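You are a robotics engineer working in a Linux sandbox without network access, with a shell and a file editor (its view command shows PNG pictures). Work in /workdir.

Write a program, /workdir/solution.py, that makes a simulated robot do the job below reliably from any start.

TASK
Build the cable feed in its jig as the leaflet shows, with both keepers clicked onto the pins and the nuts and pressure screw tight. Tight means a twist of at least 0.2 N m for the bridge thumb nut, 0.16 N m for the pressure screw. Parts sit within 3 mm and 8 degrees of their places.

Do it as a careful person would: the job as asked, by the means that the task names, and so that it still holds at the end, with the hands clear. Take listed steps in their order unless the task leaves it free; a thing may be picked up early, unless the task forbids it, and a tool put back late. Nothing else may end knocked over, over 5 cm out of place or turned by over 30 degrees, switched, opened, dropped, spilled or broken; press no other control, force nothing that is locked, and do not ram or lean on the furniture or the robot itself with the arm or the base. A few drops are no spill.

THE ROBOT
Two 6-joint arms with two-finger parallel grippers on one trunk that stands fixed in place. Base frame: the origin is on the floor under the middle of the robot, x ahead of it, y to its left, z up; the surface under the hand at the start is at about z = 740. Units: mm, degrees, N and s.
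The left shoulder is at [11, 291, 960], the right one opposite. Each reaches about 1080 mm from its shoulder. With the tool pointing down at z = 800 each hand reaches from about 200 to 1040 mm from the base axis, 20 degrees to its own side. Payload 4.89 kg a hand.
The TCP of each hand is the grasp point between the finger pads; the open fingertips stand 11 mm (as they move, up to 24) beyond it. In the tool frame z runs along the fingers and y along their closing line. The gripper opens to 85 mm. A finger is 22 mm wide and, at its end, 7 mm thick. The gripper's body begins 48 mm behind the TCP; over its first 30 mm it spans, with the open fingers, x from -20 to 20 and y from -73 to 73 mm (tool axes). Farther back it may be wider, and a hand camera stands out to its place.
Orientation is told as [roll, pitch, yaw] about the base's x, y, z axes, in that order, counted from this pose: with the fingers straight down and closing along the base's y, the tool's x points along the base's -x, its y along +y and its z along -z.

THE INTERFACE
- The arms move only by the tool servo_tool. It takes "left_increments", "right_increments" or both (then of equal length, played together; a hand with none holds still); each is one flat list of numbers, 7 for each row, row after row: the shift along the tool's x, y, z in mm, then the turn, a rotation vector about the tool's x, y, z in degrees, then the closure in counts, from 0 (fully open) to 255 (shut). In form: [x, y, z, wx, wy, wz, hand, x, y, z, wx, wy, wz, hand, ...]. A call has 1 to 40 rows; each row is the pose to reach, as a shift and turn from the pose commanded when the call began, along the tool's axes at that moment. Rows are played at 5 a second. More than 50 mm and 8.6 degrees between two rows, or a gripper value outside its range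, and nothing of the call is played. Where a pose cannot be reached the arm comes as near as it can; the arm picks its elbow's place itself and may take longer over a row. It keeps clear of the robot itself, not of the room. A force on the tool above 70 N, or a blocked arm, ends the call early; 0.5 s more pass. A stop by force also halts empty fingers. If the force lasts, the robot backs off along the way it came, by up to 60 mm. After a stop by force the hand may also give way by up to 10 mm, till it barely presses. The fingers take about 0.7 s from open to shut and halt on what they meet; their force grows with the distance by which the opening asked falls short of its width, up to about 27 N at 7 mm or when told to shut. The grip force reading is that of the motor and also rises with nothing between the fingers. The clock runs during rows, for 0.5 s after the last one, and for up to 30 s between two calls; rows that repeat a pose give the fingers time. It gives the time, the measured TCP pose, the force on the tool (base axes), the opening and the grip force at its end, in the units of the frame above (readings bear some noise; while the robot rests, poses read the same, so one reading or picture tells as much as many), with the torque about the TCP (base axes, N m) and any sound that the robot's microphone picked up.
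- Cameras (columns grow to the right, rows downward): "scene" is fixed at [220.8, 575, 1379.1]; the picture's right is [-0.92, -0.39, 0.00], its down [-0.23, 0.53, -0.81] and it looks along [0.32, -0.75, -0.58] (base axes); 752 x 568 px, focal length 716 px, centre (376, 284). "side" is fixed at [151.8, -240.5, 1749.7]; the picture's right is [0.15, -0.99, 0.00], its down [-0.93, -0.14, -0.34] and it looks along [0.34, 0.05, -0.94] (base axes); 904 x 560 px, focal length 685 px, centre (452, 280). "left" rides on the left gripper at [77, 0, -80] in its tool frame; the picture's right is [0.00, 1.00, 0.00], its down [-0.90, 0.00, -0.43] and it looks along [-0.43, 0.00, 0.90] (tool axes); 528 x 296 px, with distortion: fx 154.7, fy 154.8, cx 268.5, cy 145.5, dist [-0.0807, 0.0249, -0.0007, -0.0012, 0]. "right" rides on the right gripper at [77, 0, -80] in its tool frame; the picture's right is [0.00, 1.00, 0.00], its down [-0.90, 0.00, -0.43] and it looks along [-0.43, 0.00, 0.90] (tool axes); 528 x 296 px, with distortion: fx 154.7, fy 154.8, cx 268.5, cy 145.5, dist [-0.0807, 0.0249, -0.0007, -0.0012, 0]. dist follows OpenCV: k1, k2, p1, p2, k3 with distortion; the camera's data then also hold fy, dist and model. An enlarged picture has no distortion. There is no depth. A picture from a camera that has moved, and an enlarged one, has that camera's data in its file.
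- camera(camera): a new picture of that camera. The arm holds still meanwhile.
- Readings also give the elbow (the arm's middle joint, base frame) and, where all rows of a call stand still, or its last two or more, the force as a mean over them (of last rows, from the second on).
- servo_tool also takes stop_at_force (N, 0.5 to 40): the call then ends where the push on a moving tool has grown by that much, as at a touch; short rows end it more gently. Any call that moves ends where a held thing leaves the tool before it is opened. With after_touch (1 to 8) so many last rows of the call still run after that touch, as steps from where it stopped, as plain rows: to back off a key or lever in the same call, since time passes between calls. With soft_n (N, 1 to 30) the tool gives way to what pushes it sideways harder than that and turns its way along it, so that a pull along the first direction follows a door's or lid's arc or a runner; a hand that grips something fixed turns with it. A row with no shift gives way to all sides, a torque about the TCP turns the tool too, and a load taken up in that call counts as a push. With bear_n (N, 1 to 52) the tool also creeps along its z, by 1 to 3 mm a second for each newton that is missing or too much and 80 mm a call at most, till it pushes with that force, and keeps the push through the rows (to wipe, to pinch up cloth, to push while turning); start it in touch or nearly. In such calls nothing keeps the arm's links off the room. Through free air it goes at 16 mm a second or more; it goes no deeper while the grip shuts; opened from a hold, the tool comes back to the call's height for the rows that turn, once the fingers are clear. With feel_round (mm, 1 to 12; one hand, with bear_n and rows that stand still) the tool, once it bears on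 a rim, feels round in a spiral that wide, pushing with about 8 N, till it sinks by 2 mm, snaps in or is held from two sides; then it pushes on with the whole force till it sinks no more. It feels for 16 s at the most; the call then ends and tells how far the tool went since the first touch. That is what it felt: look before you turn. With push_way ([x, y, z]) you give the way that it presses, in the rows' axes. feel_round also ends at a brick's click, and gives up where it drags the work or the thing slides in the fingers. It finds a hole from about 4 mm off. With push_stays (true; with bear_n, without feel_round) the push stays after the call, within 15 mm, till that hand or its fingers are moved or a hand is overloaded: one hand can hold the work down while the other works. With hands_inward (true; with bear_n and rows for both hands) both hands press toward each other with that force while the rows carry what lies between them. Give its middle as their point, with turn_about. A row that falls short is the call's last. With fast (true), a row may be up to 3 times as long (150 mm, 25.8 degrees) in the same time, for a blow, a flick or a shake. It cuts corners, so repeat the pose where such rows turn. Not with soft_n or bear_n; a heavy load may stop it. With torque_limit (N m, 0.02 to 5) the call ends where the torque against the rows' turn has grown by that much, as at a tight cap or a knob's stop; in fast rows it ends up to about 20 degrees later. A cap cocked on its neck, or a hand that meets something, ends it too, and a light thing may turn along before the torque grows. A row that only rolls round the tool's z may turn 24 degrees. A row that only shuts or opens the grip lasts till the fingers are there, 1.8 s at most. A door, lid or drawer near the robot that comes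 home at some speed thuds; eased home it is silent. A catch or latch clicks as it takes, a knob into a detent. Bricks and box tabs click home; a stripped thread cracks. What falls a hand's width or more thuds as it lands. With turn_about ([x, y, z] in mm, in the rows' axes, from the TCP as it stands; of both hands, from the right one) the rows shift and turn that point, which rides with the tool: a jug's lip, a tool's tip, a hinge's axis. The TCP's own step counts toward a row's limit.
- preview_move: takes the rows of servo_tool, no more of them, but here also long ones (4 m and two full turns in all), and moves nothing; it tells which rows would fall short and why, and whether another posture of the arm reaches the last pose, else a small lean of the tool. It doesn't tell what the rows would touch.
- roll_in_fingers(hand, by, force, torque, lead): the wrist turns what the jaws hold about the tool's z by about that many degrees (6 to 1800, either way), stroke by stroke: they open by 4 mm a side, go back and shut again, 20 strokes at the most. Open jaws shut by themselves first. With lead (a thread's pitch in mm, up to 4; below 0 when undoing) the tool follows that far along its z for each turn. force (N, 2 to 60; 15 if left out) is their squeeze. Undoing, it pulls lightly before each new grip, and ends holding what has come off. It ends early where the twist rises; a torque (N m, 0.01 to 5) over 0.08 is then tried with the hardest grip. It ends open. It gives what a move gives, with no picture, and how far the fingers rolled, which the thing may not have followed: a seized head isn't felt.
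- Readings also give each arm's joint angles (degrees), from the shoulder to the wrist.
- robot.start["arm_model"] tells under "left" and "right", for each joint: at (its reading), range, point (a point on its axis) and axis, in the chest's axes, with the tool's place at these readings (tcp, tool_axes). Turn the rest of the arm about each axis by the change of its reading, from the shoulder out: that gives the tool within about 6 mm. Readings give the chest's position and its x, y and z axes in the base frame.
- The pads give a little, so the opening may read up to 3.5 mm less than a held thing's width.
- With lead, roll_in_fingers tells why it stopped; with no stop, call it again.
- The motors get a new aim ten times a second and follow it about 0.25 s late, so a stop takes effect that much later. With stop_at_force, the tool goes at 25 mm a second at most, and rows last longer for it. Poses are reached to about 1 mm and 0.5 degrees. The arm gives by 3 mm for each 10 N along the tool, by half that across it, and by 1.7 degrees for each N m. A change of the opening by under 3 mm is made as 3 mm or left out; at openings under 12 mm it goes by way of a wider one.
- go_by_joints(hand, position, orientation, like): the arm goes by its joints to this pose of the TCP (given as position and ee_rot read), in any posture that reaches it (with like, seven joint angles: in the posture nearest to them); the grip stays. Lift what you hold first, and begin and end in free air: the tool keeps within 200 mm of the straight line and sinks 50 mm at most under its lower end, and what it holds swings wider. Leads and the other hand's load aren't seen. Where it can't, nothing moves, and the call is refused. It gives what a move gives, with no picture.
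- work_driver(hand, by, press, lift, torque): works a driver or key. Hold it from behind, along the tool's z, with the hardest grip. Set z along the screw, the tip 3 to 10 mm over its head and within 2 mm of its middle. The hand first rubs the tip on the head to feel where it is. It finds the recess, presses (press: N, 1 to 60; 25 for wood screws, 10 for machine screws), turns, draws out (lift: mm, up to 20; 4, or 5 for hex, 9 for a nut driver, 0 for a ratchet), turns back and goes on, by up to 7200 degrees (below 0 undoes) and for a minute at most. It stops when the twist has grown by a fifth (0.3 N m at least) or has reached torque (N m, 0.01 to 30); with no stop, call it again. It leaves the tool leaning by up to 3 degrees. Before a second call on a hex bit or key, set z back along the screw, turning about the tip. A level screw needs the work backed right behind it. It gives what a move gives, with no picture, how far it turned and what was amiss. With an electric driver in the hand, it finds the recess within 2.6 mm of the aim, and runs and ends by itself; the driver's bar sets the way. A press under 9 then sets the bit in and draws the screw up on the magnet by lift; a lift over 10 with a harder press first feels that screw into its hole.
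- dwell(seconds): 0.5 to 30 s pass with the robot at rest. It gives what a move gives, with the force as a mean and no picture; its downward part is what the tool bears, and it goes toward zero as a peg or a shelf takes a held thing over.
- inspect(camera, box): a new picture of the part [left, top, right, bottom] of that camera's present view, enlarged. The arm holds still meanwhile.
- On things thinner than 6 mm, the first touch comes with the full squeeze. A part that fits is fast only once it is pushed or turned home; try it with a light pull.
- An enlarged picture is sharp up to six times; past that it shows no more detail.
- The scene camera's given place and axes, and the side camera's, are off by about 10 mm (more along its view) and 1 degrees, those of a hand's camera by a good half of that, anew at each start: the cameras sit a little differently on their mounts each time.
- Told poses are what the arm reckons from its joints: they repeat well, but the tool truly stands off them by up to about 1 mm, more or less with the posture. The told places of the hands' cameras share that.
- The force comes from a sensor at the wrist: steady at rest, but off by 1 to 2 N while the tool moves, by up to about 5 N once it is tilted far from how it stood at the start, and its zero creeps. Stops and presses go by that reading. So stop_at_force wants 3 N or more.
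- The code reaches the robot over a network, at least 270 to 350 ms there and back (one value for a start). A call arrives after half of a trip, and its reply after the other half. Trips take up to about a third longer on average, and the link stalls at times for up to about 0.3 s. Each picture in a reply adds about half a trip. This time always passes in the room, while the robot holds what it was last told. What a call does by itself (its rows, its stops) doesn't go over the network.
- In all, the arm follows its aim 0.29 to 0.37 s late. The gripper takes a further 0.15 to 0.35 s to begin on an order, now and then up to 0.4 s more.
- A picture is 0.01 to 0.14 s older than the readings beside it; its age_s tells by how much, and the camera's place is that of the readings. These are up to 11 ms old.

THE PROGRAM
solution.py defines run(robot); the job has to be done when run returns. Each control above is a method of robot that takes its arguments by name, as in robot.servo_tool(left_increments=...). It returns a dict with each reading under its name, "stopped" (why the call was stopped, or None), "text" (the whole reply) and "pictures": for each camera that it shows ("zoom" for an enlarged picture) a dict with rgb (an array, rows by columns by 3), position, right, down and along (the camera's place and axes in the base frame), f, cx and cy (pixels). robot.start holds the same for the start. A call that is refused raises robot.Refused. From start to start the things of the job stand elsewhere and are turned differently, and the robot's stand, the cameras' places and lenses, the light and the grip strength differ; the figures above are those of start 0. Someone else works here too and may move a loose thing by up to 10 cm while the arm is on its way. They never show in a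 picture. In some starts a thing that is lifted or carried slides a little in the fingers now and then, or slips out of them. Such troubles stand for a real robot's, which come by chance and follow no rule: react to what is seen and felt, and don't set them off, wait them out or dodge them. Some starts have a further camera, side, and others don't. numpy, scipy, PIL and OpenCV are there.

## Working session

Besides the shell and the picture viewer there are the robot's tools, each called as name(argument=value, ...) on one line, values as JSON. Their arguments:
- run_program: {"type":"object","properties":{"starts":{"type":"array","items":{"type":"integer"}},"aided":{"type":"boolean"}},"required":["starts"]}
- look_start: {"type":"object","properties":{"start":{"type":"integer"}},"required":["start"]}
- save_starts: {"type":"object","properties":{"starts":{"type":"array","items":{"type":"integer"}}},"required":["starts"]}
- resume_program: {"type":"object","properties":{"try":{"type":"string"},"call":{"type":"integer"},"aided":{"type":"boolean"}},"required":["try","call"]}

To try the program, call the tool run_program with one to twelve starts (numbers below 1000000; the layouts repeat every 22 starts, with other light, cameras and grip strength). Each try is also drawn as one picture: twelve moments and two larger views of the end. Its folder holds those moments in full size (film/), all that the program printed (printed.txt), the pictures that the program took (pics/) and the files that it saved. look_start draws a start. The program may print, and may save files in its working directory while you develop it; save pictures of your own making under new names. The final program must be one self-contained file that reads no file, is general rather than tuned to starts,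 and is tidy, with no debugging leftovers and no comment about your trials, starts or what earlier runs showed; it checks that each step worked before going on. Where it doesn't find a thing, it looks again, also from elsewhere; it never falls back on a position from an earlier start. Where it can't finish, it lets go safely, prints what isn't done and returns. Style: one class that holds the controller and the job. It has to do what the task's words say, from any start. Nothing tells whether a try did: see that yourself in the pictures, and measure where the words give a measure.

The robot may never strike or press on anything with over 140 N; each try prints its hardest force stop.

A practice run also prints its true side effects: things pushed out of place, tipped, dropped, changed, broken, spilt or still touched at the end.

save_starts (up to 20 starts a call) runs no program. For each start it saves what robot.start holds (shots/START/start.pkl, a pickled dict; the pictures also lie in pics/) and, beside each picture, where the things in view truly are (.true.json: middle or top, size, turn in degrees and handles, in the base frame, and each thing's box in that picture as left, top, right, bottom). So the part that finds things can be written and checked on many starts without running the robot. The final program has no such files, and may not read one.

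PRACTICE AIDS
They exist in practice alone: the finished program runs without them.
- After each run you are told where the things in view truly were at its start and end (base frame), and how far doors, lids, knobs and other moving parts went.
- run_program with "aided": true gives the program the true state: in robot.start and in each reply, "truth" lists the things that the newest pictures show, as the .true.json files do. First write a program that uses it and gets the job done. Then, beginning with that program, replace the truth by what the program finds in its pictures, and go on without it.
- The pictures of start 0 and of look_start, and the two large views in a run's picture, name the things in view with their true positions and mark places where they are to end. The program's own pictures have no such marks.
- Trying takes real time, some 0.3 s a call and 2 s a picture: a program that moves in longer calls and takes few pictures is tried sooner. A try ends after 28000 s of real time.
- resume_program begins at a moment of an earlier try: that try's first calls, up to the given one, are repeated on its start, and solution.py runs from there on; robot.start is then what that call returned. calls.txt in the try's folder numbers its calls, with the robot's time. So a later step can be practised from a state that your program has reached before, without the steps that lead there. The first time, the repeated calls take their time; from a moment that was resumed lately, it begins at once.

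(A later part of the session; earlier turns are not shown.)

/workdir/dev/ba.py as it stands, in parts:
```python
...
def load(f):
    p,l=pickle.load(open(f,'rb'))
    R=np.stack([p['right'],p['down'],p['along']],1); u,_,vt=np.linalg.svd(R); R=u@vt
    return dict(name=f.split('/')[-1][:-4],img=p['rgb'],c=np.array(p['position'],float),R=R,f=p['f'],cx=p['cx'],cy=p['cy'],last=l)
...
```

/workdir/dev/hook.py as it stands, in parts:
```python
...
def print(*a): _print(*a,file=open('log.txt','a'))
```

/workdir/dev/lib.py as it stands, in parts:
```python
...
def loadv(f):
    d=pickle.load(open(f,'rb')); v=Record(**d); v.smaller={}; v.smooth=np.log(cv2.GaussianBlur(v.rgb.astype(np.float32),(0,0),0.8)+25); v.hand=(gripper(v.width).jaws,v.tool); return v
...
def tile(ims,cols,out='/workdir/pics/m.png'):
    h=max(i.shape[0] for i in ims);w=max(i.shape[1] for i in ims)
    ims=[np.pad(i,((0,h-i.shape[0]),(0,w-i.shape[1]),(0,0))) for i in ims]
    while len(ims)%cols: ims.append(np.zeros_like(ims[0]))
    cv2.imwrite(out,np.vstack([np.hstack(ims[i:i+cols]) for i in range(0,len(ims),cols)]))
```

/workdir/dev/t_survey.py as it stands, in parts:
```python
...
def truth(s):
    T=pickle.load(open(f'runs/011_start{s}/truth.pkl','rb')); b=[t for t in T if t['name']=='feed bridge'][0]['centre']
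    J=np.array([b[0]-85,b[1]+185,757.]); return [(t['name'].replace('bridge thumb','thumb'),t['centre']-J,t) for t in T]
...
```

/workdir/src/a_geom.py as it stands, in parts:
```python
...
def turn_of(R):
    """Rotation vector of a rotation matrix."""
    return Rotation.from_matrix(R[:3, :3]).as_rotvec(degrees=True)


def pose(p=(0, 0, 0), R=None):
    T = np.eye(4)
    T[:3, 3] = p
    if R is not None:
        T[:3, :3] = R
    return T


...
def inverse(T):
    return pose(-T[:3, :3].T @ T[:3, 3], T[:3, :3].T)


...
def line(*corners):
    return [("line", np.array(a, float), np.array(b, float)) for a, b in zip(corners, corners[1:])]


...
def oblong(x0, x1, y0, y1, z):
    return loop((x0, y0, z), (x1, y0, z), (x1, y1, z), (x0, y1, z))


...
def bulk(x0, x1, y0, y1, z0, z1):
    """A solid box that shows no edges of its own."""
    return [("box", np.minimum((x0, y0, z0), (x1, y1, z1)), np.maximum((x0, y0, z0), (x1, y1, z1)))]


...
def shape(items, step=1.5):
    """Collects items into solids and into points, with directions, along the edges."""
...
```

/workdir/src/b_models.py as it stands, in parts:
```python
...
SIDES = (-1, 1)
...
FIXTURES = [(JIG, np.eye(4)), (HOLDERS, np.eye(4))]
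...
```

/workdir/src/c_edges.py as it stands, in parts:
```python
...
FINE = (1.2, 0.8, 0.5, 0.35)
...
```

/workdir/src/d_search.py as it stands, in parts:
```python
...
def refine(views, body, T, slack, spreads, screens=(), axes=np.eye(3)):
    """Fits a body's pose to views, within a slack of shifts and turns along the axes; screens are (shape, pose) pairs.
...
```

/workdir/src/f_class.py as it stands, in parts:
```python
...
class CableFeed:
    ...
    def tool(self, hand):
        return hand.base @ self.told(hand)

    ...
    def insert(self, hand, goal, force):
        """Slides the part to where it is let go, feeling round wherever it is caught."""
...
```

```bash
cd /workdir; tail -12 runs/012_start5/log.txt | cut -c1-250; tail -12 runs/012_start3/log.txt | cut -c1-250; cat runs/012_start0/log.txt | cut -c1-330 | grep -v "^survey" | head -150
```

```text
    self.park(hand)
    ~~~~~~~~~^^^^^^
  File "solution.py", line 1193, in park
    self.travel(hand, upright((-100, hand.side * 430, 300)))
    ~~~~~~~~~~~^^^^^^^^^^^^^^^^^^^^^^^^^^^^^^^^^^^^^^^^^^^^^
  File "solution.py", line 1179, in travel
    self.glide(hand, self.route(hand, self.aimed(hand), goal))
    ~~~~~~~~~~^^^^^^^^^^^^^^^^^^^^^^^^^^^^^^^^^^^^^^^^^^^^^^^^
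  File "solution.py", line 1160, in glide
    raise RuntimeError(f"the {hand.name} hand was held up")
RuntimeError: the left hand was held up

    self.park(hand)
    ~~~~~~~~~^^^^^^
  File "solution.py", line 1193, in park
    self.travel(hand, upright((-100, hand.side * 430, 300)))
    ~~~~~~~~~~~^^^^^^^^^^^^^^^^^^^^^^^^^^^^^^^^^^^^^^^^^^^^^
  File "solution.py", line 1179, in travel
    self.glide(hand, self.route(hand, self.aimed(hand), goal))
    ~~~~~~~~~~^^^^^^^^^^^^^^^^^^^^^^^^^^^^^^^^^^^^^^^^^^^^^^^^
  File "solution.py", line 1160, in glide
    raise RuntimeError(f"the {hand.name} hand was held up")
RuntimeError: the right hand was held up

calib left 7 [-3.89 -3.73 -2.87 -0.06 -0.24 -0.09] 0.83 jig at [ 560.36 -104.42  756.37] [-0.01  0.07  0.12]
calib right 7 [-0.54  2.2   7.72  0.05 -0.13  0.52] 0.84 jig at [ 559.71 -104.86  756.5 ] [0.04 0.08 0.08]
=== step 0 lower roller call 53 clock 144.5 real 221
examine lower roller -> lower roller [-179.78  233.96    1.17] [-0.04 -0.    1.  ] 0.93 0.78
plan fit 1.3 34 [-180.79  234.48   32.17   -0.96   -1.86    0.     62.37]
last look 0.81 0.71 [-0.19  0.1   0.01] [-0.   -0.01 -0.16]
  call 63 left {'stop_at_force': 7} at [-181.4   235.2    31.94] off aim [-0.42  0.62 -0.24] F [0.4 0.1 0.2] w 34.0 | None
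clasp lower roller 20 20.0
twin [ 0.   21.   62.52  0.    0.    0.   90.  ] room 1.5
in hand [0.68, 0.85, 0.8] [-2.37 -0.06  3.61] [-0.15  0.    0.04]
jig seen 0.77 [-0.3  -0.06 -0.04] [-0.01 -0.02  0.04]
  call 70 left {'stop_at_force': 6} at [-0.41 18.51 72.73] off aim [ 0.07 -0.07  0.13] F [-0.9 -0.3 -0.9] w 20.0 | None
insert [ 0.07 -0.07  6.63] [ 0.02  0.1  -0.1 ]
seated lower roller 0.78 0.42 [-0.12 -0.2  -1.55] [-0.   -0.36 -0.38]
=== step 1 lower roller call 77 clock 194.2 real 297
examine lower roller -> lower roller [ 98.55 172.23  17.84] [-0. -0.  1.] 0.92 0.75
plan fit 0.7 34 [ 98.55 172.23  48.86   0.     0.     0.   -39.47]
last look 0.82 0.83 [ 0.08 -0.08  0.04] [ 0.   -0.    0.29]
  call 86 left {'stop_at_force': 7} at [ 98.54 171.91  48.97] off aim [-0.09 -0.24  0.07] F [ 0.3 -0.5  0.9] w 34.0 | None
clasp lower roller 20 20.0
twin [ -0.   -21.    62.52   0.     0.     0.   -90.  ] room 1.5
in hand [0.86, 0.85, 0.73] [0.83 0.22 0.1 ] [ 0.22 -0.    0.19]
jig seen 0.79 [-0.07  0.17 -0.12] [ 0.01 -0.01  0.05]
  call 93 left {'stop_at_force': 6} at [ -0.79 -21.69  68.82] off aim [-0.4  -0.01 -0.17] F [-0.7  0.2 -0.1] w 20.0 | None
insert [-0.4  -0.01  6.33] [ 0.1  -0.04 -0.26]
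seated lower roller 0.76 0.38 [-0.26  0.23 -1.87] [ 0.   -0.73  1.4 ]
=== step 2 axle pin call 100 clock 237.6 real 363
examine axle pin -> axle pin [ 13.93 174.8   13.  ] [0. 0. 1.] 0.84 0.68
plan fit 0.0 30 [-22.57 174.8   31.15   0.     0.     0.     0.  ]
last look 0.83 0.78 [ 0.29  0.17 -0.02] [-0.   -0.03 -0.68]
  call 109 left {'stop_at_force': 7} at [-22.93 175.07  30.92] off aim [-0.64 -0.34 -0.18] F [-0.1  0.   0.1] w 28.8 | None
clasp axle pin 16 15.6
twin [-37.5   21.    49.65   0.     0.     0.     0.  ] room 1.5
in hand [0.66, 0.69, 0.63] [-0.7   0.07 -0.3 ] [-0.    0.11  0.13]
jig seen 0.63 [-0.21  0.38  0.02] [-0.  0. -0.]
  call 116 left {'stop_at_force': 6} at [-70.48  21.07  48.44] off aim [-34.03  -0.16  -0.85] F [ 0.4 -0.6 -1. ] w 15.6 | stopped in row 21 (left hand): the force on the tool changed by as much as was asked; the commanded pose now lies on the row's line, as far along as the tool got
insert [-32.03  -0.16  -0.85] [-0.09 -0.06  0.15]
  call 117 left {'bear_n': 8, 'feel_round': 3, 'push_way': [-0.9999837885368777, -0.004862730321509688, 0.002962518734699035]} at [-37.38  19.8   48.28] off aim [33.1  -1.27 -0.16] F [-2.   1.1 -0.7] w 15.6 | stopped in row 3 (left hand): it sank and bears again, or is held from two sides; the commanded pose is now the measured 
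felt [ 1.07 -1.43 -1.01] clock: 277.8
left_position: [523.0, -84.7, 804.7]
left_ee_rot: [-0.9, 0.4, 0.7]
left_wrist_force: [-2.0, 1.1, -0.7]
left_mean force: [-5.57, -0.6, -0.79]
left_torque: [-0.09, -0.04, 0.01]
left_width: 15.6
left_grip_force: 26.5
left_joint angles: [35.9, 38.5, 0.0, 90.4, 129.1, 89.1, 36.6]
left_elbow:
seated axle pin 0.77 0.61 [ 0.65 -0.54 -0.69] [ 0.   -0.12  0.55]
=== step 3 axle pin call 124 clock 289.4 real 452
examine axle pin -> axle pin [ 14.17 124.57  13.  ] [0. 0. 1.] 0.86 0.7
plan fit 1.9 30 [-22.33 129.27  30.53 -15.     0.     0.     0.  ]
last look 0.85 0.71 [ 0.23  0.34 -0.03] [-0.   -0.01 -0.44]
  call 133 left {'stop_at_force': 7} at [-22.02 129.87  30.32] off aim [ 0.05 -0.02 -0.17] F [-1.   0.  -0.4] w 29.6 | None
clasp axle pin 16 16.0
twin [-37.5  -21.    49.65   0.     0.     0.     0.  ] room 1.5
in hand [0.64, 0.61, 0.64] [-0.23  0.25 -0.05] [-0.    0.12  0.08]
jig seen 0.64 [ 0.1  -0.07  0.04] [-0.   -0.   -0.01]
  call 140 left {'stop_at_force': 6} at [-69.97 -21.24  48.74] off aim [-34.3    0.13  -0.82] F [-0.5 -1.7 -0.5] w 16.0 | stopped in row 21 (left hand): the force on the tool changed by as much as was asked; the commanded pose now lies on the row's line, as far along as the tool got
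insert [-32.3    0.13  -0.82] [ 0.01 -0.05 -0.19]
  call 141 left {'bear_n': 8, 'feel_round': 3, 'push_way': [-0.9999934035656723, 0.0021133976262383567, 0.0029540439427683247]} at [-35.96 -20.61  48.78] off aim [34.    0.63  0.04] F [-8.5 -0.5  0.2] w 15.6 | None
felt [ 1.71  0.76 -0.78] clock: 342.9
left_position: [524.5, -125.1, 805.2]
left_ee_rot: [0.3, 1.0, 0.3]
left_wrist_force: [-8.5, -0.5, 0.2]
left_mean force: [-6.37, -0.47, -1.07]
left_torque: [-0.02, 0.14, -0.04]
left_width: 15.6
left_grip_force: 27.2
left_joint angles: [38.6, 42.4, 0.0, 82.7, 124.1, 89.6, 38.9]
left_elbow
seated axle pin 0.78 0.6 [ 0.68  0.43 -0.6 ] [-0.   -0.19 -0.66]
=== step 4 pin keeper call 148 clock 354.9 real 581
examine pin keeper -> pin keeper [ -9.06 293.65  19.5 ] [0. 0. 1.] 1.12 0.78
plan fit 0.0 33.2 [ -9.06 293.65  51.05   0.     0.     0.     0.  ]
last look 0.98 0.83 [ 0.11 -0.33  0.01] [-0.01  0.    0.07]
  call 157 left {'stop_at_force': 7} at [ -8.1  293.63  51.46] off aim [0.84 0.3  0.39] F [-0.4  0.   0.5] w 33.6 | None
clasp pin keeper 19.2 20.0
twin [27.8  21.   71.35  0.    0.    0.    0.  ] room 3.3
in hand [0.63, 0.7, 0.57] [ 1.85  0.25 -2.1 ] [ 0.16 -2.39 -0.02]
jig seen 0.82 [0.81 0.77 0.24] [-0.07  0.1   0.03]
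  SOUND 164 heard: snap
  call 164 left {'stop_at_force': 25} at [31.9  21.65 73.17] off aim [0.1  0.11 5.86] F [-4.2  2.1 12.5] w 20.0 | None
insert [0.1  0.11 3.86] [-0.08 -0.26  0.07]
  call 165 left {'bear_n': 27, 'feel_round': 3, 'push_way': [-0.04343181413227723, -0.0015487553846644684, 0.9990551931089383]} at [29.8  20.25 67.66] off aim [-1.99 -1.29  0.35] F [-0.6  1.   1.9] w 20.0 | stopped in row 3 (left hand): it sank and bears again, or is held from two sides; the commanded pose is now the measured on
felt [-1.99 -1.29 -1.65] clock: 396.7
left_position: [590.2, -84.1, 824.0]
left_ee_rot: [-0.1, 0.5, -0.8]
left_wrist_force: [-0.6, 1.0, 1.9]
left_mean force: [-1.32, 0.99, 12.82]
left_torque: [0.01, -0.04, 0.04]
left_width: 20.0
left_grip_force: 26.7
left_joint angles: [32.9, 42.5, 0.0, 79.2, 121.4, 89.7, 32.1]
left_elbow: 
seated pin keeper 0.81 0.98 [0.81 0.17 1.54] [-0.08  0.02 -0.19]
=== step 5 pin keeper call 172 clock 407.7 real 666
examine pin keeper -> pin keeper [ -9.05 235.9   19.5 ] [0. 0. 1.] 1.12 0.74
plan fit 0.0 33.2 [ -9.05 235.9   51.05   0.     0.     0.     0.  ]
last look 0.99 0.83 [-0.22 -0.62  0.02] [-0.    0.   -0.04]
  call 181 left {'stop_at_force': 7} at [ -9.13 235.24  51.15] off aim [ 0.14 -0.05  0.08] F [ 0.  -0.9  0.7] w 32.8 | None
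clasp pin keeper 19.2 20.0
twin [ 27.8  -21.    71.35   0.     0.     0.     0.  ] room 3.3
in hand [0.52, 0.53, 0.52] [-0.44  0.08  0.01] [ 0.06 -1.44  0.01]
jig seen 0.86 [0.05 0.11 0.03] [ 0.04 -0.02 -0.04]
  call 188 left {'stop_at_force': 25} at [ 29.   -21.45  73.96] off aim [ 0.84 -0.38  4.57] F [-2.6  1.3 10.5] w 20.0 | None
insert [ 0.84 -0.38  2.57] [-0.1  -0.09  0.01]
  SOUND 189 heard: snap
  call 189 left {'bear_n': 27, 'feel_round': 3, 'push_way': [-0.024708965151680487, -0.0018544084544475303, 0.9996929669705681]} at [ 29.01 -19.95  72.46] off aim [0.85 1.12 3.07] F [ 0.5 -0.8  1.1] w 20.0 | stopped in row 3 (left hand): it sank and bears again, or is held from two sides; the commanded pose is now the measured o
felt [0.85 1.12 1.07] clock: 444.9
left_position: [589.5, -124.3, 828.8]
left_ee_rot: [-2.0, 1.2, -0.5]
left_wrist_force: [0.5, -0.8, 1.1]
left_mean force: [-0.34, -0.5, 8.46]
left_torque: [0.13, -0.14, 0.06]
left_width: 20.0
left_grip_force: 26.5
left_joint angles: [34.8, 45.2, 0.0, 73.6, 119.0, 87.6, 34.4]
left_elbow: 
seated pin keeper 0.8 0.96 [0.61 0.74 1.8 ] [ 0.18 -0.05 -0.17]
=== step 6 spring sleeve call 196 clock 456.1 real 737
examine spring sleeve -> spring sleeve [ 89.22 -54.53  27.  ] [-0.  0.  1.] 1.31 0.93
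plan fit 0.0 34 [ 89.22 -54.53  66.02   0.     0.     0.    -2.81]
last look 1.18 0.92 [ 0.3  -0.22  0.01] [ 0.02 -0.16  0.  ]
  call 206 right {'stop_at_force': 7} at [ 89.92 -55.31  66.16] off aim [ 0.51 -0.55  0.13] F [ 0.5 -0.9  0.4] w 33.6 | None
clasp spring sleeve 20 20.0
twin [-0.   57.   76.02  0.   -0.    0.   -0.  ] room 5.4
in hand [0.88, 0.88, 0.82] [ 0.37 -0.17  0.03] [ 0.01 -0.11 -0.  ]
jig seen 0.87 [ 0.39  0.46 -0.  ] [-0.06 -0.02  0.02]
  call 213 right {'stop_at_force': 6} at [  1.31  57.85 121.76] off aim [0.49 0.18 0.06] F [0.2 0.1 0.2] w 20.0 | None
  call 214 right {'stop_at_force': 6} at [ 1.25 57.52 85.96] off aim [ 0.47 -0.17 -0.03] F [0.8 0.  0.4] w 20.0 | None
insert [ 0.47 -0.17  9.97] [-0.3   0.13 -0.2 ]
seated spring sleeve 0.88 1.08 [0.38 0.38 0.24] [-0.11 -0.18 -0.  ]
=== step 7 spring sleeve call 221 clock 510.0 real 801
examine spring sleeve -> spring sleeve [   6.24 -102.13   27.  ] [-0. -0.  1.] 1.26 0.84
plan fit 1.0 34 [   6.24 -102.13   66.02    0.      0.      0.    -58.6 ]
last look 1.17 0.93 [ 0.18 -0.84  0.  ] [-0.14 -0.09 -0.  ]
  call 230 right {'stop_at_force': 7} at [   6.06 -102.4    65.79] off aim [-0.3   0.48 -0.24] F [0.  0.4 0.4] w 34.0 | None
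clasp spring sleeve 20 20.0
twin [ -0.   -57.    76.02   0.    -0.     0.     0.  ] room 5.4
in hand [0.89, 0.89, 0.86] [-0.47  0.1   0.2 ] [ 0.04 -0.3   0.  ]
jig seen 0.87 [0.34 0.74 0.06] [-0.06 -0.02  0.04]
  call 237 right {'stop_at_force': 6} at [ -0.05 -56.75 121.95] off aim [-0.12 -0.44 -0.07] F [ 0.4 -0.3  0.5] w 20.0 | None
  call 238 right {'stop_at_force': 6} at [  0.39 -56.67  86.35] off aim [ 0.31 -0.37  0.  ] F [-0.1 -0.1  0.7] w 20.0 | None
insert [ 0.31 -0.37 10.  ] [-0.12 -0.25 -0.22]
seated spring sleeve 0.85 1.05 [-0.29  0.88  0.19] [ 0.15 -0.16 -0.  ]
=== step 8 cable guide call 245 clock 562.0 real 864
examine cable guide -> cable guide [ 61.05 293.5   17.  ] [0. 0. 1.] 0.95 0.78
plan fit 1.5 19.7 [ 61.05 293.5   49.14   0.     0.     0.    90.  ]
last look 1.03 0.89 [-0.43  0.39 -0.01] [0.02 0.01 0.44]
```

```bash
cd /workdir && grep -h "call" runs/012_start5/log.txt runs/012_start3/log.txt | head -4| cut -c1-500; cat runs/012_start0/log.txt | cut -c1-260 | grep -vE "^survey|^left_|^right_|^twin|^last look|^clasp|stop_at_force': 7" | awk '/=== step 8/{f=1} f'
```

```text
Traceback (most recent call last):
Traceback (most recent call last):
=== step 8 cable guide call 245 clock 562.0 real 864
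examine cable guide -> cable guide [ 61.05 293.5   17.  ] [0. 0. 1.] 0.95 0.78
plan fit 1.5 19.7 [ 61.05 293.5   49.14   0.     0.     0.    90.  ]
in hand [0.85, 0.84, 0.81] [ 0.62 -0.07  0.48] [-0.11  1.02 -0.17]
jig seen 0.85 [ 0.04  0.62 -0.04] [-0.06 -0.06  0.04]
  call 262 left {'stop_at_force': 6} at [17.93  0.97 93.05] off aim [0.11 0.23 7.44] F [-0.6 -0.1  1.3] w 6.0 | stopped in row 6 (left hand): the force on the tool changed by as much as was asked; the commanded pose now lies on the row's line, as far along as 
insert [ 0.11  0.23 13.44] [-0.16  0.   -0.19]
  call 263 left {'bear_n': 8, 'feel_round': 3, 'push_way': [0.014114666047629095, 0.0029530382577380616, 0.9998960224780437]} at [16.54  2.28 84.45] off aim [-1.39  1.3  -8.6 ] F [0.  0.  1.5] w 6.0 | stopped in row 3 (left hand): it sank and bears again, or i
felt [-1.28  1.53  4.84] clock: 602.9
seated cable guide 0.8 0.69 [-0.04  0.54 -0.04] [-0.53 -0.29  0.35]
=== step 9 cable guide call 270 clock 615.9 real 940
examine cable guide -> cable guide [ 60.98 235.95  17.  ] [0. 0. 1.] 0.97 0.69
plan fit 1.5 19.7 [ 60.98 235.95  49.14   0.     0.     0.    90.  ]
in hand [0.84, 0.74, 0.76] [ 0.01 -0.38  0.35] [ 0.03  0.99 -0.34]
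jig seen 0.82 [-0.05  0.61 -0.07] [-0.05 -0.04  0.04]
  call 286 left {'stop_at_force': 6} at [-17.78  -0.15  93.4 ] off aim [ 0.69 -0.28  8.  ] F [ 0.3 -0.4  1. ] w 6.0 | stopped in row 6 (left hand): the force on the tool changed by as much as was asked; the commanded pose now lies on the row's line, as far alo
insert [ 0.69 -0.28 14.  ] [-0.03 -0.17 -0.12]
  call 287 left {'bear_n': 8, 'feel_round': 3, 'push_way': [0.015861905445076614, 0.002952724525295764, 0.9998698322149385]} at [-18.96  -0.25  78.4 ] off aim [ -1.18  -0.1  -15.  ] F [-0.5  0.2  1.5] w 6.0 | stopped in row 3 (left hand): it sank and bears aga
felt [-0.49 -0.37 -1.  ] clock: 651.3
seated cable guide 0.78 0.72 [-0.31  0.48 -0.38] [-0.05  0.07  0.04]
=== step 10 roller yoke call 294 clock 664.6 real 1006
examine roller yoke -> roller yoke [-127.89 -119.28    8.  ] [0. 0. 1.] 1.19 0.89
plan fit 1.1 60 [-127.89 -119.28   25.45    0.      0.      0.    -63.2 ]
in hand [0.86, 0.86, 0.85] [-0.33 -0.02  0.07] [ 0.04 -0.25  0.11]
jig seen 0.0 [0. 0. 0.] [0. 0. 0.]
  call 311 right {'stop_at_force': 6} at [ 0.17  0.33 89.4 ] off aim [0.16 0.08 1.88] F [-0.3 -0.7  2.9] w 46.0 | None
insert [ 0.16  0.08 -0.12] [-0.2  -0.14 -0.09]
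seated roller yoke 0.89 0.89 [ 0.32  0.68 -0.31] [ 0.12 -0.01 -0.08]
=== step 11 top roller call 318 clock 720.4 real 1077
examine top roller -> top roller [101.63  78.2   17.84] [0. 0. 1.] 0.79 0.63
plan fit 0.3 34 [101.63  78.2   47.86   0.     0.     0.    -2.83]
in hand [0.5, 0.71, 0.71] [ 2.09  0.08 -0.06] [ 0.16 -0.   -0.09]
jig seen 0.8 [ 0.57  0.48 -0.03] [ 0.   -0.06  0.03]
carrier seen 0.85 [ 0.17  0.58 71.91] [ 0.04 -0.05 -0.21]
  call 335 left {'stop_at_force': 6} at [  0.11  -1.49 104.53] off aim [0.14 0.05 0.66] F [-0.2  1.1 -0.4] w 20.0 | None
insert [ 0.14  0.05 -1.34] [-0.13  0.14  0.18]
seated top roller 0.78 0.38 [-0.19 -0.03 -1.4 ] [ 0.    1.05 -0.1 ]
=== step 12 post bushing call 342 clock 771.0 real 1143
examine post bushing -> post bushing [  13.16 -244.4    12.  ] [ 0. -0.  1.] 1.32 0.81
plan fit 0.0 36 [  13.16 -244.4    40.43    0.      0.      0.     -1.15]
in hand [0.86, 0.86, 0.8] [ 0.14 -0.04 -0.07] [-0.01 -1.11  0.  ]
jig seen 0.82 [0.01 0.38 0.01] [-0.02 -0.01 -0.03]
  call 359 right {'stop_at_force': 6} at [  0.93  57.84 105.86] off aim [0.34 0.03 2.53] F [-0.8 -0.9  4.9] w 21.6 | None
insert [0.34 0.03 0.53] [ 0.01 -0.3  -0.05]
seated post bushing 0.83 0.87 [0.38 0.61 1.05] [ 0.16  0.17 -0.  ]
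=== step 13 post bushing call 366 clock 820.5 real 1203
examine post bushing -> post bushing [ 172.51 -206.98   -5.  ] [-0.  0. -1.] 1.22 0.84
plan pass 16.6 27.4 [ 168.64 -211.29   17.27   33.49  -30.05    0.     48.1 ]
in hand [0.66, 0.76, 0.69] [ 2.02  0.04 -1.62] [-0.03  6.41  0.03]
meeting 50 [-96.2  -71.58 248.68  41.33  49.25   0.   -39.95] [-163.99  -14.66  284.94  -41.33  -49.25    0.   -100.03]
offered 0.79 [-0.05 -0.09  0.27] [-0.11 -0.1  -0.04]
in hand [0.64, 0.64, 0.67] [-0.37  0.09 -0.26] [ 0.05 -0.94 -0.  ]
jig seen 0.82 [-0.15  0.77  0.02] [-0.02  0.    0.09]
  call 395 left {'stop_at_force': 6} at [ -0.63 -57.19 118.72] off aim [-0.6  -0.85 15.5 ] F [-1.  -0.3  0.4] w 21.2 | stopped in row 31 (left hand): the force on the tool changed by as much as was asked; the commanded pose now lies on the row's line, as far a
insert [-0.6  -0.85 13.5 ] [ 0.15  0.04 -0.01]
  call 396 left {'bear_n': 8, 'feel_round': 3, 'push_way': [-0.0182226878595454, -0.0024742703529939502, 0.9998308915178575]} at [ -1.41 -57.29 105.72] off aim [ -0.78  -0.1  -13.  ] F [1.1 0.6 0.4] w 21.2 | stopped in row 3 (left hand): it sank and bears agai
felt [-1.38 -0.95  0.5 ] clock: 912.8
seated post bushing 0.83 0.88 [-0.69  0.27  0.94] [ 0.1  -0.14 -0.  ]
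=== step 14 roller hood call 403 clock 923.9 real 1370
examine roller hood -> roller hood [-101.71 -346.15    4.83] [0.14 0.3  0.94] 1.24 0.95
plan fit 3.5 46 [-101.78 -352.55   22.96   19.45   -0.21    0.    -66.52]
in hand [0.84, 0.84, 0.8] [-0.39  0.24 -0.15] [ 0.18  0.29 -0.15]
jig seen 0.89 [0.71 0.24 0.01] [-0.01 -0.04  0.03]
carrier seen 0.83 [ 0.81  0.09 72.01] [ 0.   -0.05  0.21]
  call 420 right {'stop_at_force': 6} at [  0.94   0.44 109.2 ] off aim [ 0.46 -0.14  2.12] F [-0.4 -0.7  1.2] w 32.0 | stopped in row 12 (right hand): the force on the tool changed by as much as was asked; the commanded pose now lies on the row's line, as far
insert [ 0.46 -0.14  0.12] [-0.05  0.15 -0.04]
seated roller hood 0.87 1.22 [0.74 0.6  0.86] [-0.02 -0.5   0.07]
=== step 15 feed bridge call 427 clock 974.0 real 1431
examine feed bridge -> feed bridge [  85.36 -184.38   11.  ] [0. 0. 1.] 1.05 0.9
plan fit 1.5 40 [  85.36 -184.38   31.21    0.      0.      0.     90.  ]
in hand [0.9, 0.9, 0.9] [-0.54 -0.03  0.69] [-0.01 -0.19  0.02]
jig seen 0.82 [ 0.22  0.11 -0.  ] [-0.    0.    0.03]
  call 443 right {'stop_at_force': 6} at [ -0.09  -0.44 131.6 ] off aim [-0.28 -0.07  2.71] F [ 0.6  0.1 -1.5] w 26.0 | stopped in row 17 (right hand): the force on the tool changed by as much as was asked; the commanded pose now lies on the row's line, as far
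insert [-0.28 -0.07  0.71] [ 0.14  0.03 -0.02]
seated feed bridge 0.91 1.05 [ 0.17 -0.02  1.37] [0.08 0.16 0.01]
=== step 16 thumb nut call 450 clock 1021.0 real 1495
examine thumb nut -> thumb nut [  48.85 -328.24    9.13] [ 0.01 -0.    1.  ] 1.32 0.84
plan fit 0.2 40 [  49.01 -328.24   29.83    0.02    0.43    0.      6.79]
Traceback (most recent call last):
  File "solution.py", line 1616, in run
    j.fit(kind,seat)
    ~~~~~^^^^^^^^^^^
  File "solution.py", line 1530, in fit
    hand = self.take(kind)
  File "solution.py", line 1435, in take
    self.grasp(hand, part, plan)
    ~~~~~~~~~~^^^^^^^^^^^^^^^^^^
  File "solution.py", line 1339, in grasp
    raise RuntimeError(f"the {kind.name} is no longer where it was")
RuntimeError: the thumb nut is no longer where it was
```

```bash
cd /workdir && cat > mo.py <<'EOF'
import sys,glob,cv2,numpy as np
# python3 mo.py cols scale pattern...
cols=int(sys.argv[1]); s=float(sys.argv[2]); fs=[f for p in sys.argv[3:] for f in sorted(glob.glob(p))]
ims=[cv2.resize(cv2.imread(f),None,fx=s,fy=s,interpolation=cv2.INTER_AREA if s<1 else cv2.INTER_CUBIC) for f in fs]
h=max(i.shape[0] for i in ims);w=max(i.shape[1] for i in ims)
ims=[np.pad(i,((0,h-i.shape[0]),(0,w-i.shape[1]),(0,0))) for i in ims]
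while len(ims)%cols: ims.append(np.zeros_like(ims[0]))
cv2.imwrite('/workdir/pics/m.png',np.vstack([np.hstack(ims[i:i+cols]) for i in range(0,len(ims),cols)])); print(len(fs))
EOF
cd runs/012_start0; python3 ../../mo.py 3 1 's*_00_sight_load*' 's*_02_sight_*' 's*_04_sight_*' 's*_05_sight_load*' 's*_08_sight_*' 's*_10_sight_*' 's*_11_sight_load*' 's*_13_hand_over*' 's*_04_check*' 's*_14_sight_load*'
```

```text
15
```

View /workdir/pics/m.png

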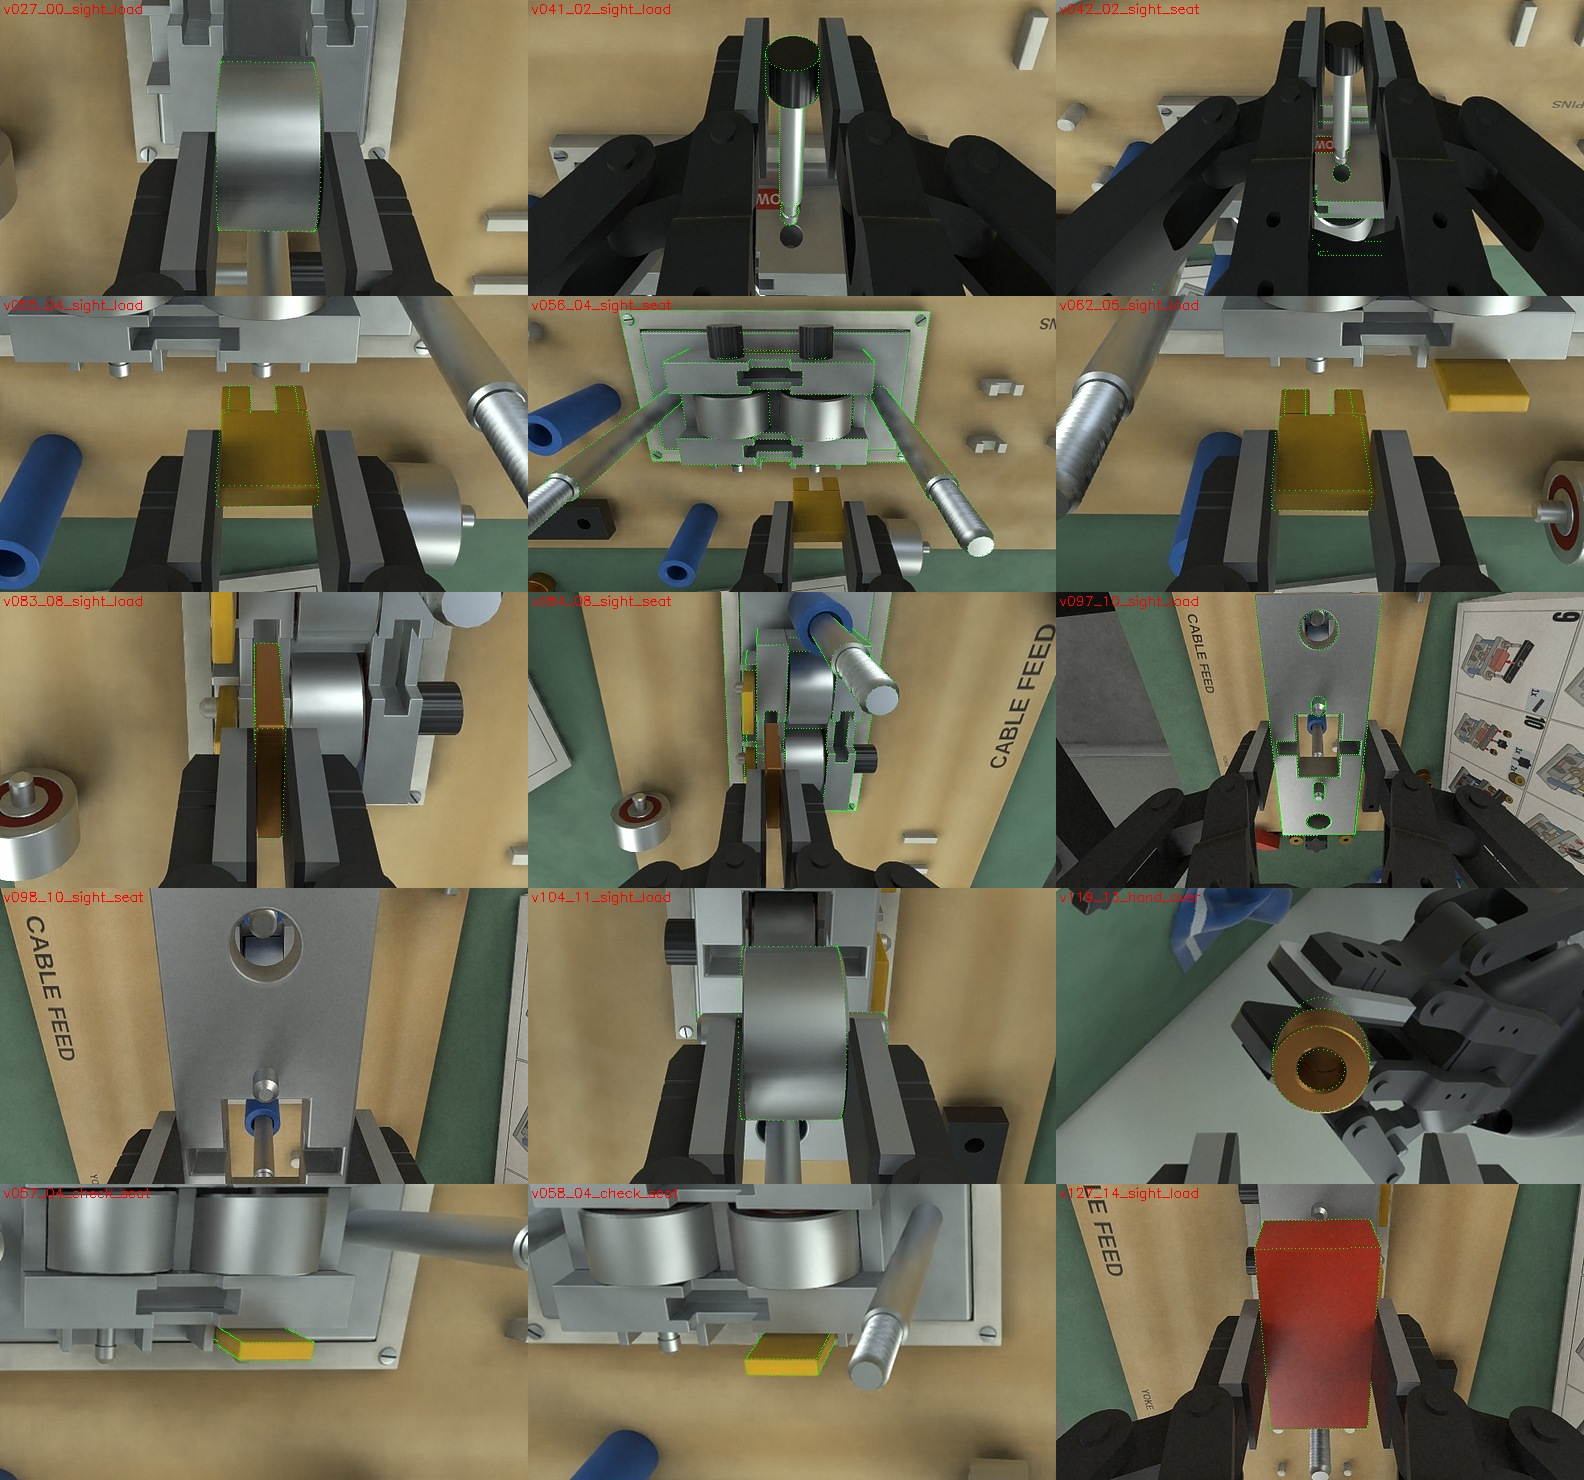

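```bash
cd /workdir && cat > /tmp/z.py <<'EOF'
import sys; sys.path.insert(0,'/workdir/dev')
from lib import *
ims=[]
for f,box in (('v055_04_sight_load',(180,60,360,230)),('v062_05_sight_load',(180,60,360,230)),('v054_04_grasp',(174,60,354,230)),('v083_08_sight_load',(140,0,320,170))):
    v=loadv(f'/workdir/runs/012_start0/{f}.pkl'); im=v.rgb[box[1]:box[3],box[0]:box[2],::-1]
    im=np.clip((im/255.)**0.7*255,0,255).astype(np.uint8)
    ims.append(cv2.resize(im,None,fx=4,fy=4,interpolation=cv2.INTER_CUBIC))
tile(ims,2)
EOF
python3 /tmp/z.py; sed -n 1,200p dev/dims.py | grep -n "def " 
```

```text
3:def loadv(f):
5:def draw(v,body,T,screens=(),im=None,col=(0,255,0),s=1):
12:def tile(ims,cols,out='pics/m.png'):
17:def fit_dims(views,build,D,place,x0,slack,spreads,fixed=(),screens=None,dslack=1.5,intr=False):
51:def jig(d):
76:    def place(x):
```

View /workdir/pics/m.png

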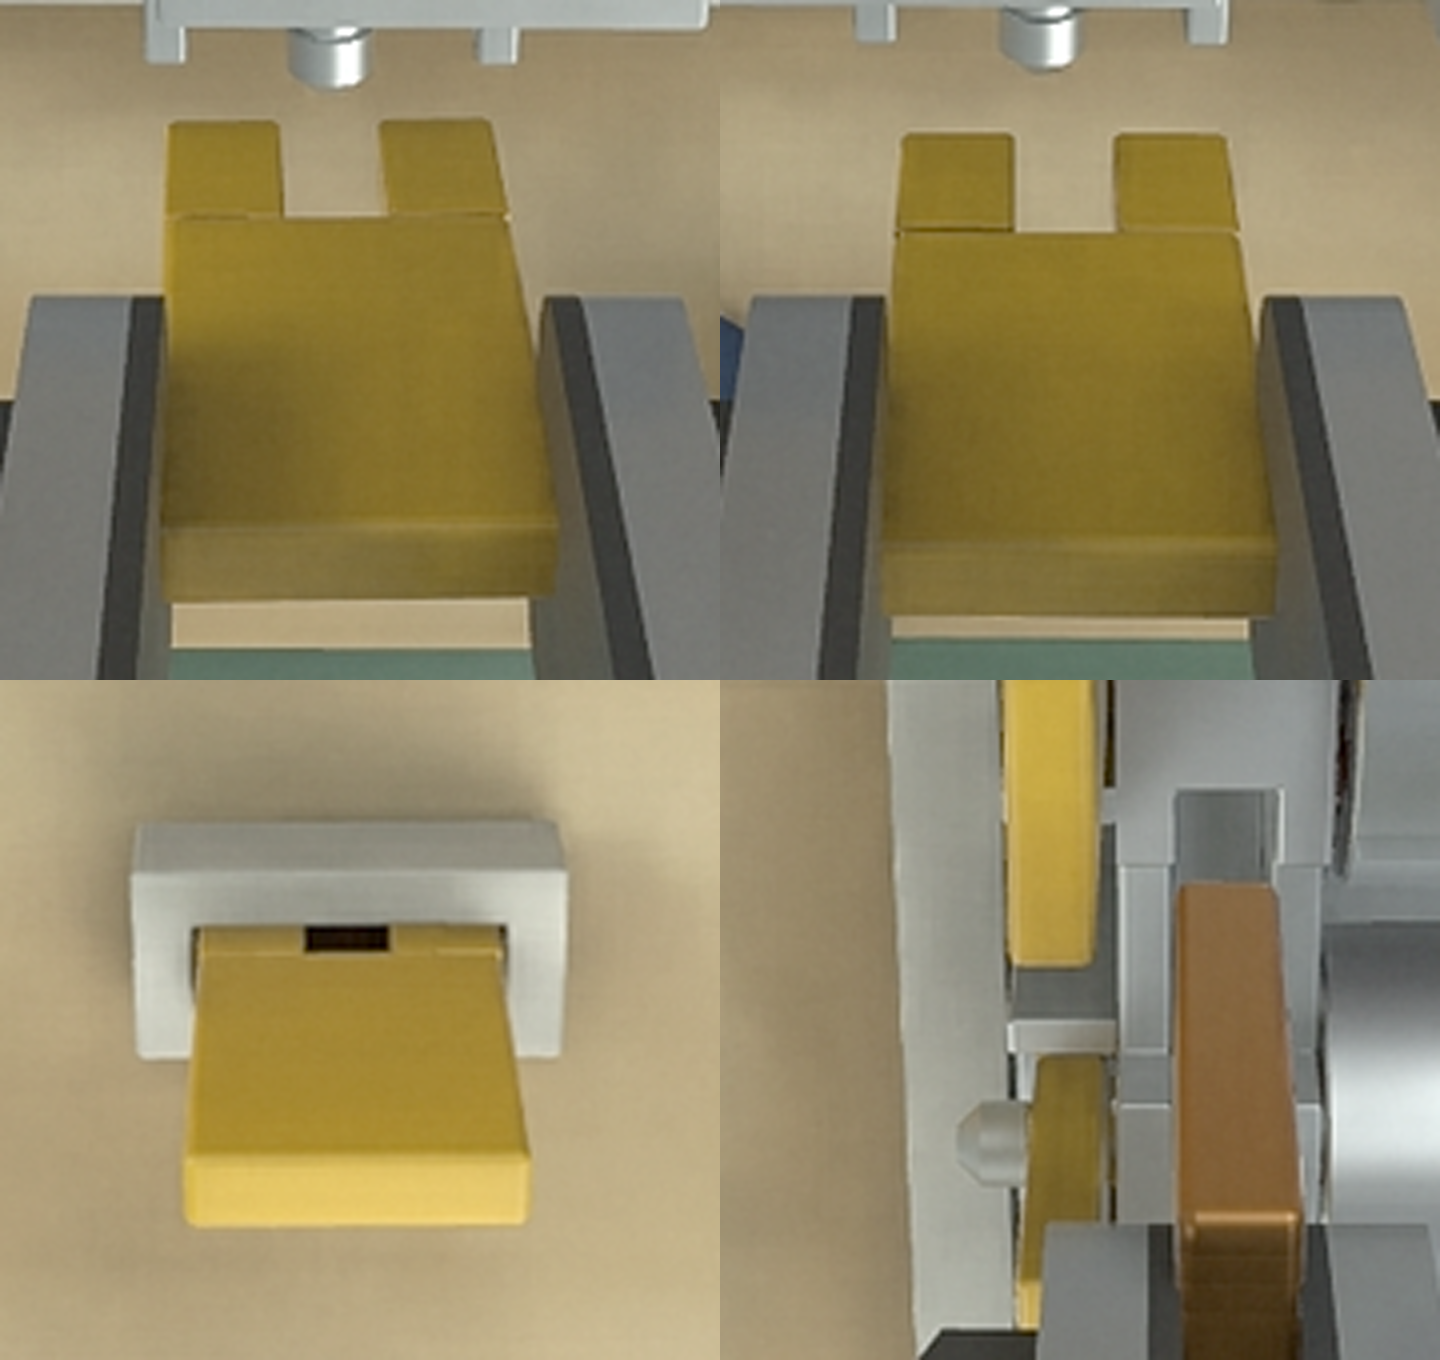

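```bash
cd /workdir && python3 - <<'EOF'
import pickle
t=pickle.load(open('/workdir/runs/011_start0/truth.pkl','rb'))
print({x['name']:(x['size'],x['foot_top_z']) for x in t[::-1]})
EOF
cat > dev/kfit.py <<'EOF'
from lib import *
def keeper(d):
    t,w,top,sh,bot,sl=d
    it=bulk(-t,t,-w,w,sh,top)+oblong(-t,t,-w,w,top)
    for b in SIDES:
        it+=bulk(-t,t,b*sl,b*w,bot,sh)+line((-t,b*w,bot),(t,b*w,bot))
        for a in SIDES: it+=line(*[(a*t,b*y,z) for y,z in((w,top),(w,bot),(sl,bot),(sl,sh),(0,sh))])
    return shape(it,1.0)
R='runs/012_start0/'
def vs(*n): return [loadv(glob.glob(R+f'v{i:03d}*.pkl')[0]) for i in n]
sets=[(vs(52,53,54),pose((-9,293.5,19.5)),FIXTURES),(vs(59,60,61),pose((-9,235.7,19.5)),FIXTURES),(vs(57,58),pose((28.6,21,41.4)),FIXTURES),(vs(64,65),pose((28.4,-20.3,41.6)),FIXTURES)]
for v in vs(55,62): sets.append(([v],v.tool@v.held[1],[]))
for d in [(2.4,9.9,19.5,-7,-19.5,3.1),(2.4,9.9,19,-7,-19,3.1),(2.4,9.9,19,-8,-19,3.1),(2.4,9.7,19,-8,-19,3.1),(2.3,9.8,19,-9,-19,3.1),(2.3,9.8,19,-6,-19,3.1),(2.3,9.8,19,-7,-19,3.1)]:
    B=keeper(d); print(d)
    for V,T,sc in sets:
        U,f=refine(V,B,T,[1.5,1,1.5,1,2,1],(2,*FINE),sc); print('   ',round(f,2),(U-T)[:3,3].round(1),turn_of(U@inverse(T)).round(1),end='')
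    print()
EOF
export OMP_NUM_THREADS=1 OPENBLAS_NUM_THREADS=1; python3 dev/kfit.py
```

```text
{'bridge thumb nut': ([26.0, 26.0, 16.0], [757.0, 773.0]), 'pin keeper': ([20.0, 5.0, 39.0], [757.0, 796.0]), 'feed bridge': ([140.0, 26.0, 14.0], [763.0, 777.0]), 'roller hood': ([66.0, 32.0, 20.0], [740.0, 784.0]), 'top roller': ([35.0, 40.0, 35.0], [757.0, 792.0]), 'roller yoke': ([140.0, 46.0, 24.0], [757.0, 781.0]), 'post bushing': ([22.0, 22.0, 24.0], [757.0, 781.0]), 'spring sleeve': ([20.0, 20.0, 54.0], [757.0, 811.0]), 'cable guide': ([28.0, 6.0, 34.0], [757.0, 791.0]), 'axle pin': ([16.0, 76.0, 16.0], [762.0, 778.0]), 'lower roller': ([36.0, 20.0, 36.0], [754.0, 796.0])}
(2.4, 9.9, 19.5, -7, -19.5, 3.1)
    0.79 [-0.2 -0.1  0.3] [ 0.1  0.4 -0.2]    0.71 [-0.2 -0.3 -0. ] [ 0.   0.2 -0.1]    0.82 [-0.1  0.1  0.4] [-0.  -0.2 -0.1]    0.82 [-0.  -0.   0.4] [-0.  -0.2 -0.2]    0.85 [-0.1  0.5 -0.4] [-0.3 -1.3  0.2]    0.82 [0.  0.8 0.1] [ 0.5 -0.5  0.1]
(2.4, 9.9, 19, -7, -19, 3.1)
    0.78 [-0.3 -0.1  0.7] [ 0.1  0.7 -0.2]    0.71 [-0.2 -0.3  0.4] [ 0.  0. -0.]    0.82 [-0.   0.1  0.6] [ 0.  -0.  -0.2]    0.82 [-0.  -0.1  0.7] [ 0.  -0.1 -0.2]    0.86 [-0.1  0.5 -0.2] [-0.3 -0.4  0.2]    0.88 [0.2 0.8 0.3] [ 0.6 -0.5  0.1]
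(2.4, 9.9, 19, -8, -19, 3.1)
    0.79 [ 0.  -0.1  0.6] [ 0.1 -0.  -0.1]    0.72 [-0.2 -0.3  0.4] [ 0.   0.1 -0. ]    0.82 [-0.   0.1  0.6] [ 0.  -0.  -0.2]    0.82 [-0.  -0.1  0.7] [ 0.  -0.1 -0.2]    0.9 [-0.1  0.5 -0.2] [-0.3 -0.5  0.2]    0.89 [0.3 0.8 0.3] [ 0.6 -0.6  0.1]
(2.4, 9.7, 19, -8, -19, 3.1)
    0.81 [-0.1 -0.1  0.8] [ 0.   0.1 -0.1]    0.73 [-0.2 -0.2  0.4] [-0.   0.1 -0. ]    0.83 [0.  0.2 0.7] [ 0.  -0.2 -0.1]    0.83 [ 0.  -0.   0.7] [ 0.1 -0.2 -0.1]    0.86 [-0.2  0.4 -0. ] [-0.1 -0.5  0.3]    0.81 [0.3 0.7 0.3] [ 0.5 -0.5  0.1]
(2.3, 9.8, 19, -9, -19, 3.1)
    0.83 [-0.  -0.1  0.9] [ 0.1 -0.5 -0. ]    0.73 [-0.1 -0.2  0.5] [ 0.1 -0.2 -0. ]    0.85 [-0.   0.2  0.8] [ 0.  -0.3 -0.1]    0.84 [0.  0.  0.7] [ 0.  -0.3  0. ]    0.85 [-0.3  0.4  0. ] [-0.2 -0.3  0.2]    0.82 [0.1 0.8 0.5] [ 0.6 -0.4  0.1]
(2.3, 9.8, 19, -6, -19, 3.1)
    0.78 [-0.2 -0.1  0.9] [ 0.   0.3 -0.1]    0.7 [-0.3 -0.2  0.4] [ 0.   0.3 -0.1]    0.85 [-0.1  0.2  0.7] [ 0.  -0.1 -0.1]    0.84 [-0.1 -0.   0.7] [ 0. -0. -0.]    0.81 [-0.3  0.4  0. ] [-0.2 -0.3  0.2]    0.8 [0.1 0.8 0.5] [ 0.6 -0.4  0.1]
(2.3, 9.8, 19, -7, -19, 3.1)
    0.81 [-0.3 -0.1  0.8] [ 0.   0.7 -0.1]    0.72 [-0.2 -0.2  0.4] [ 0.   0.1 -0.1]    0.86 [-0.   0.2  0.7] [ 0.  -0.2 -0.1]    0.84 [0.  0.  0.7] [ 0.  -0.3  0. ]    0.85 [-0.3  0.4  0. ] [-0.2 -0.3  0.2]    0.84 [0.1 0.8 0.5] [ 0.6 -0.4  0.1]
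```

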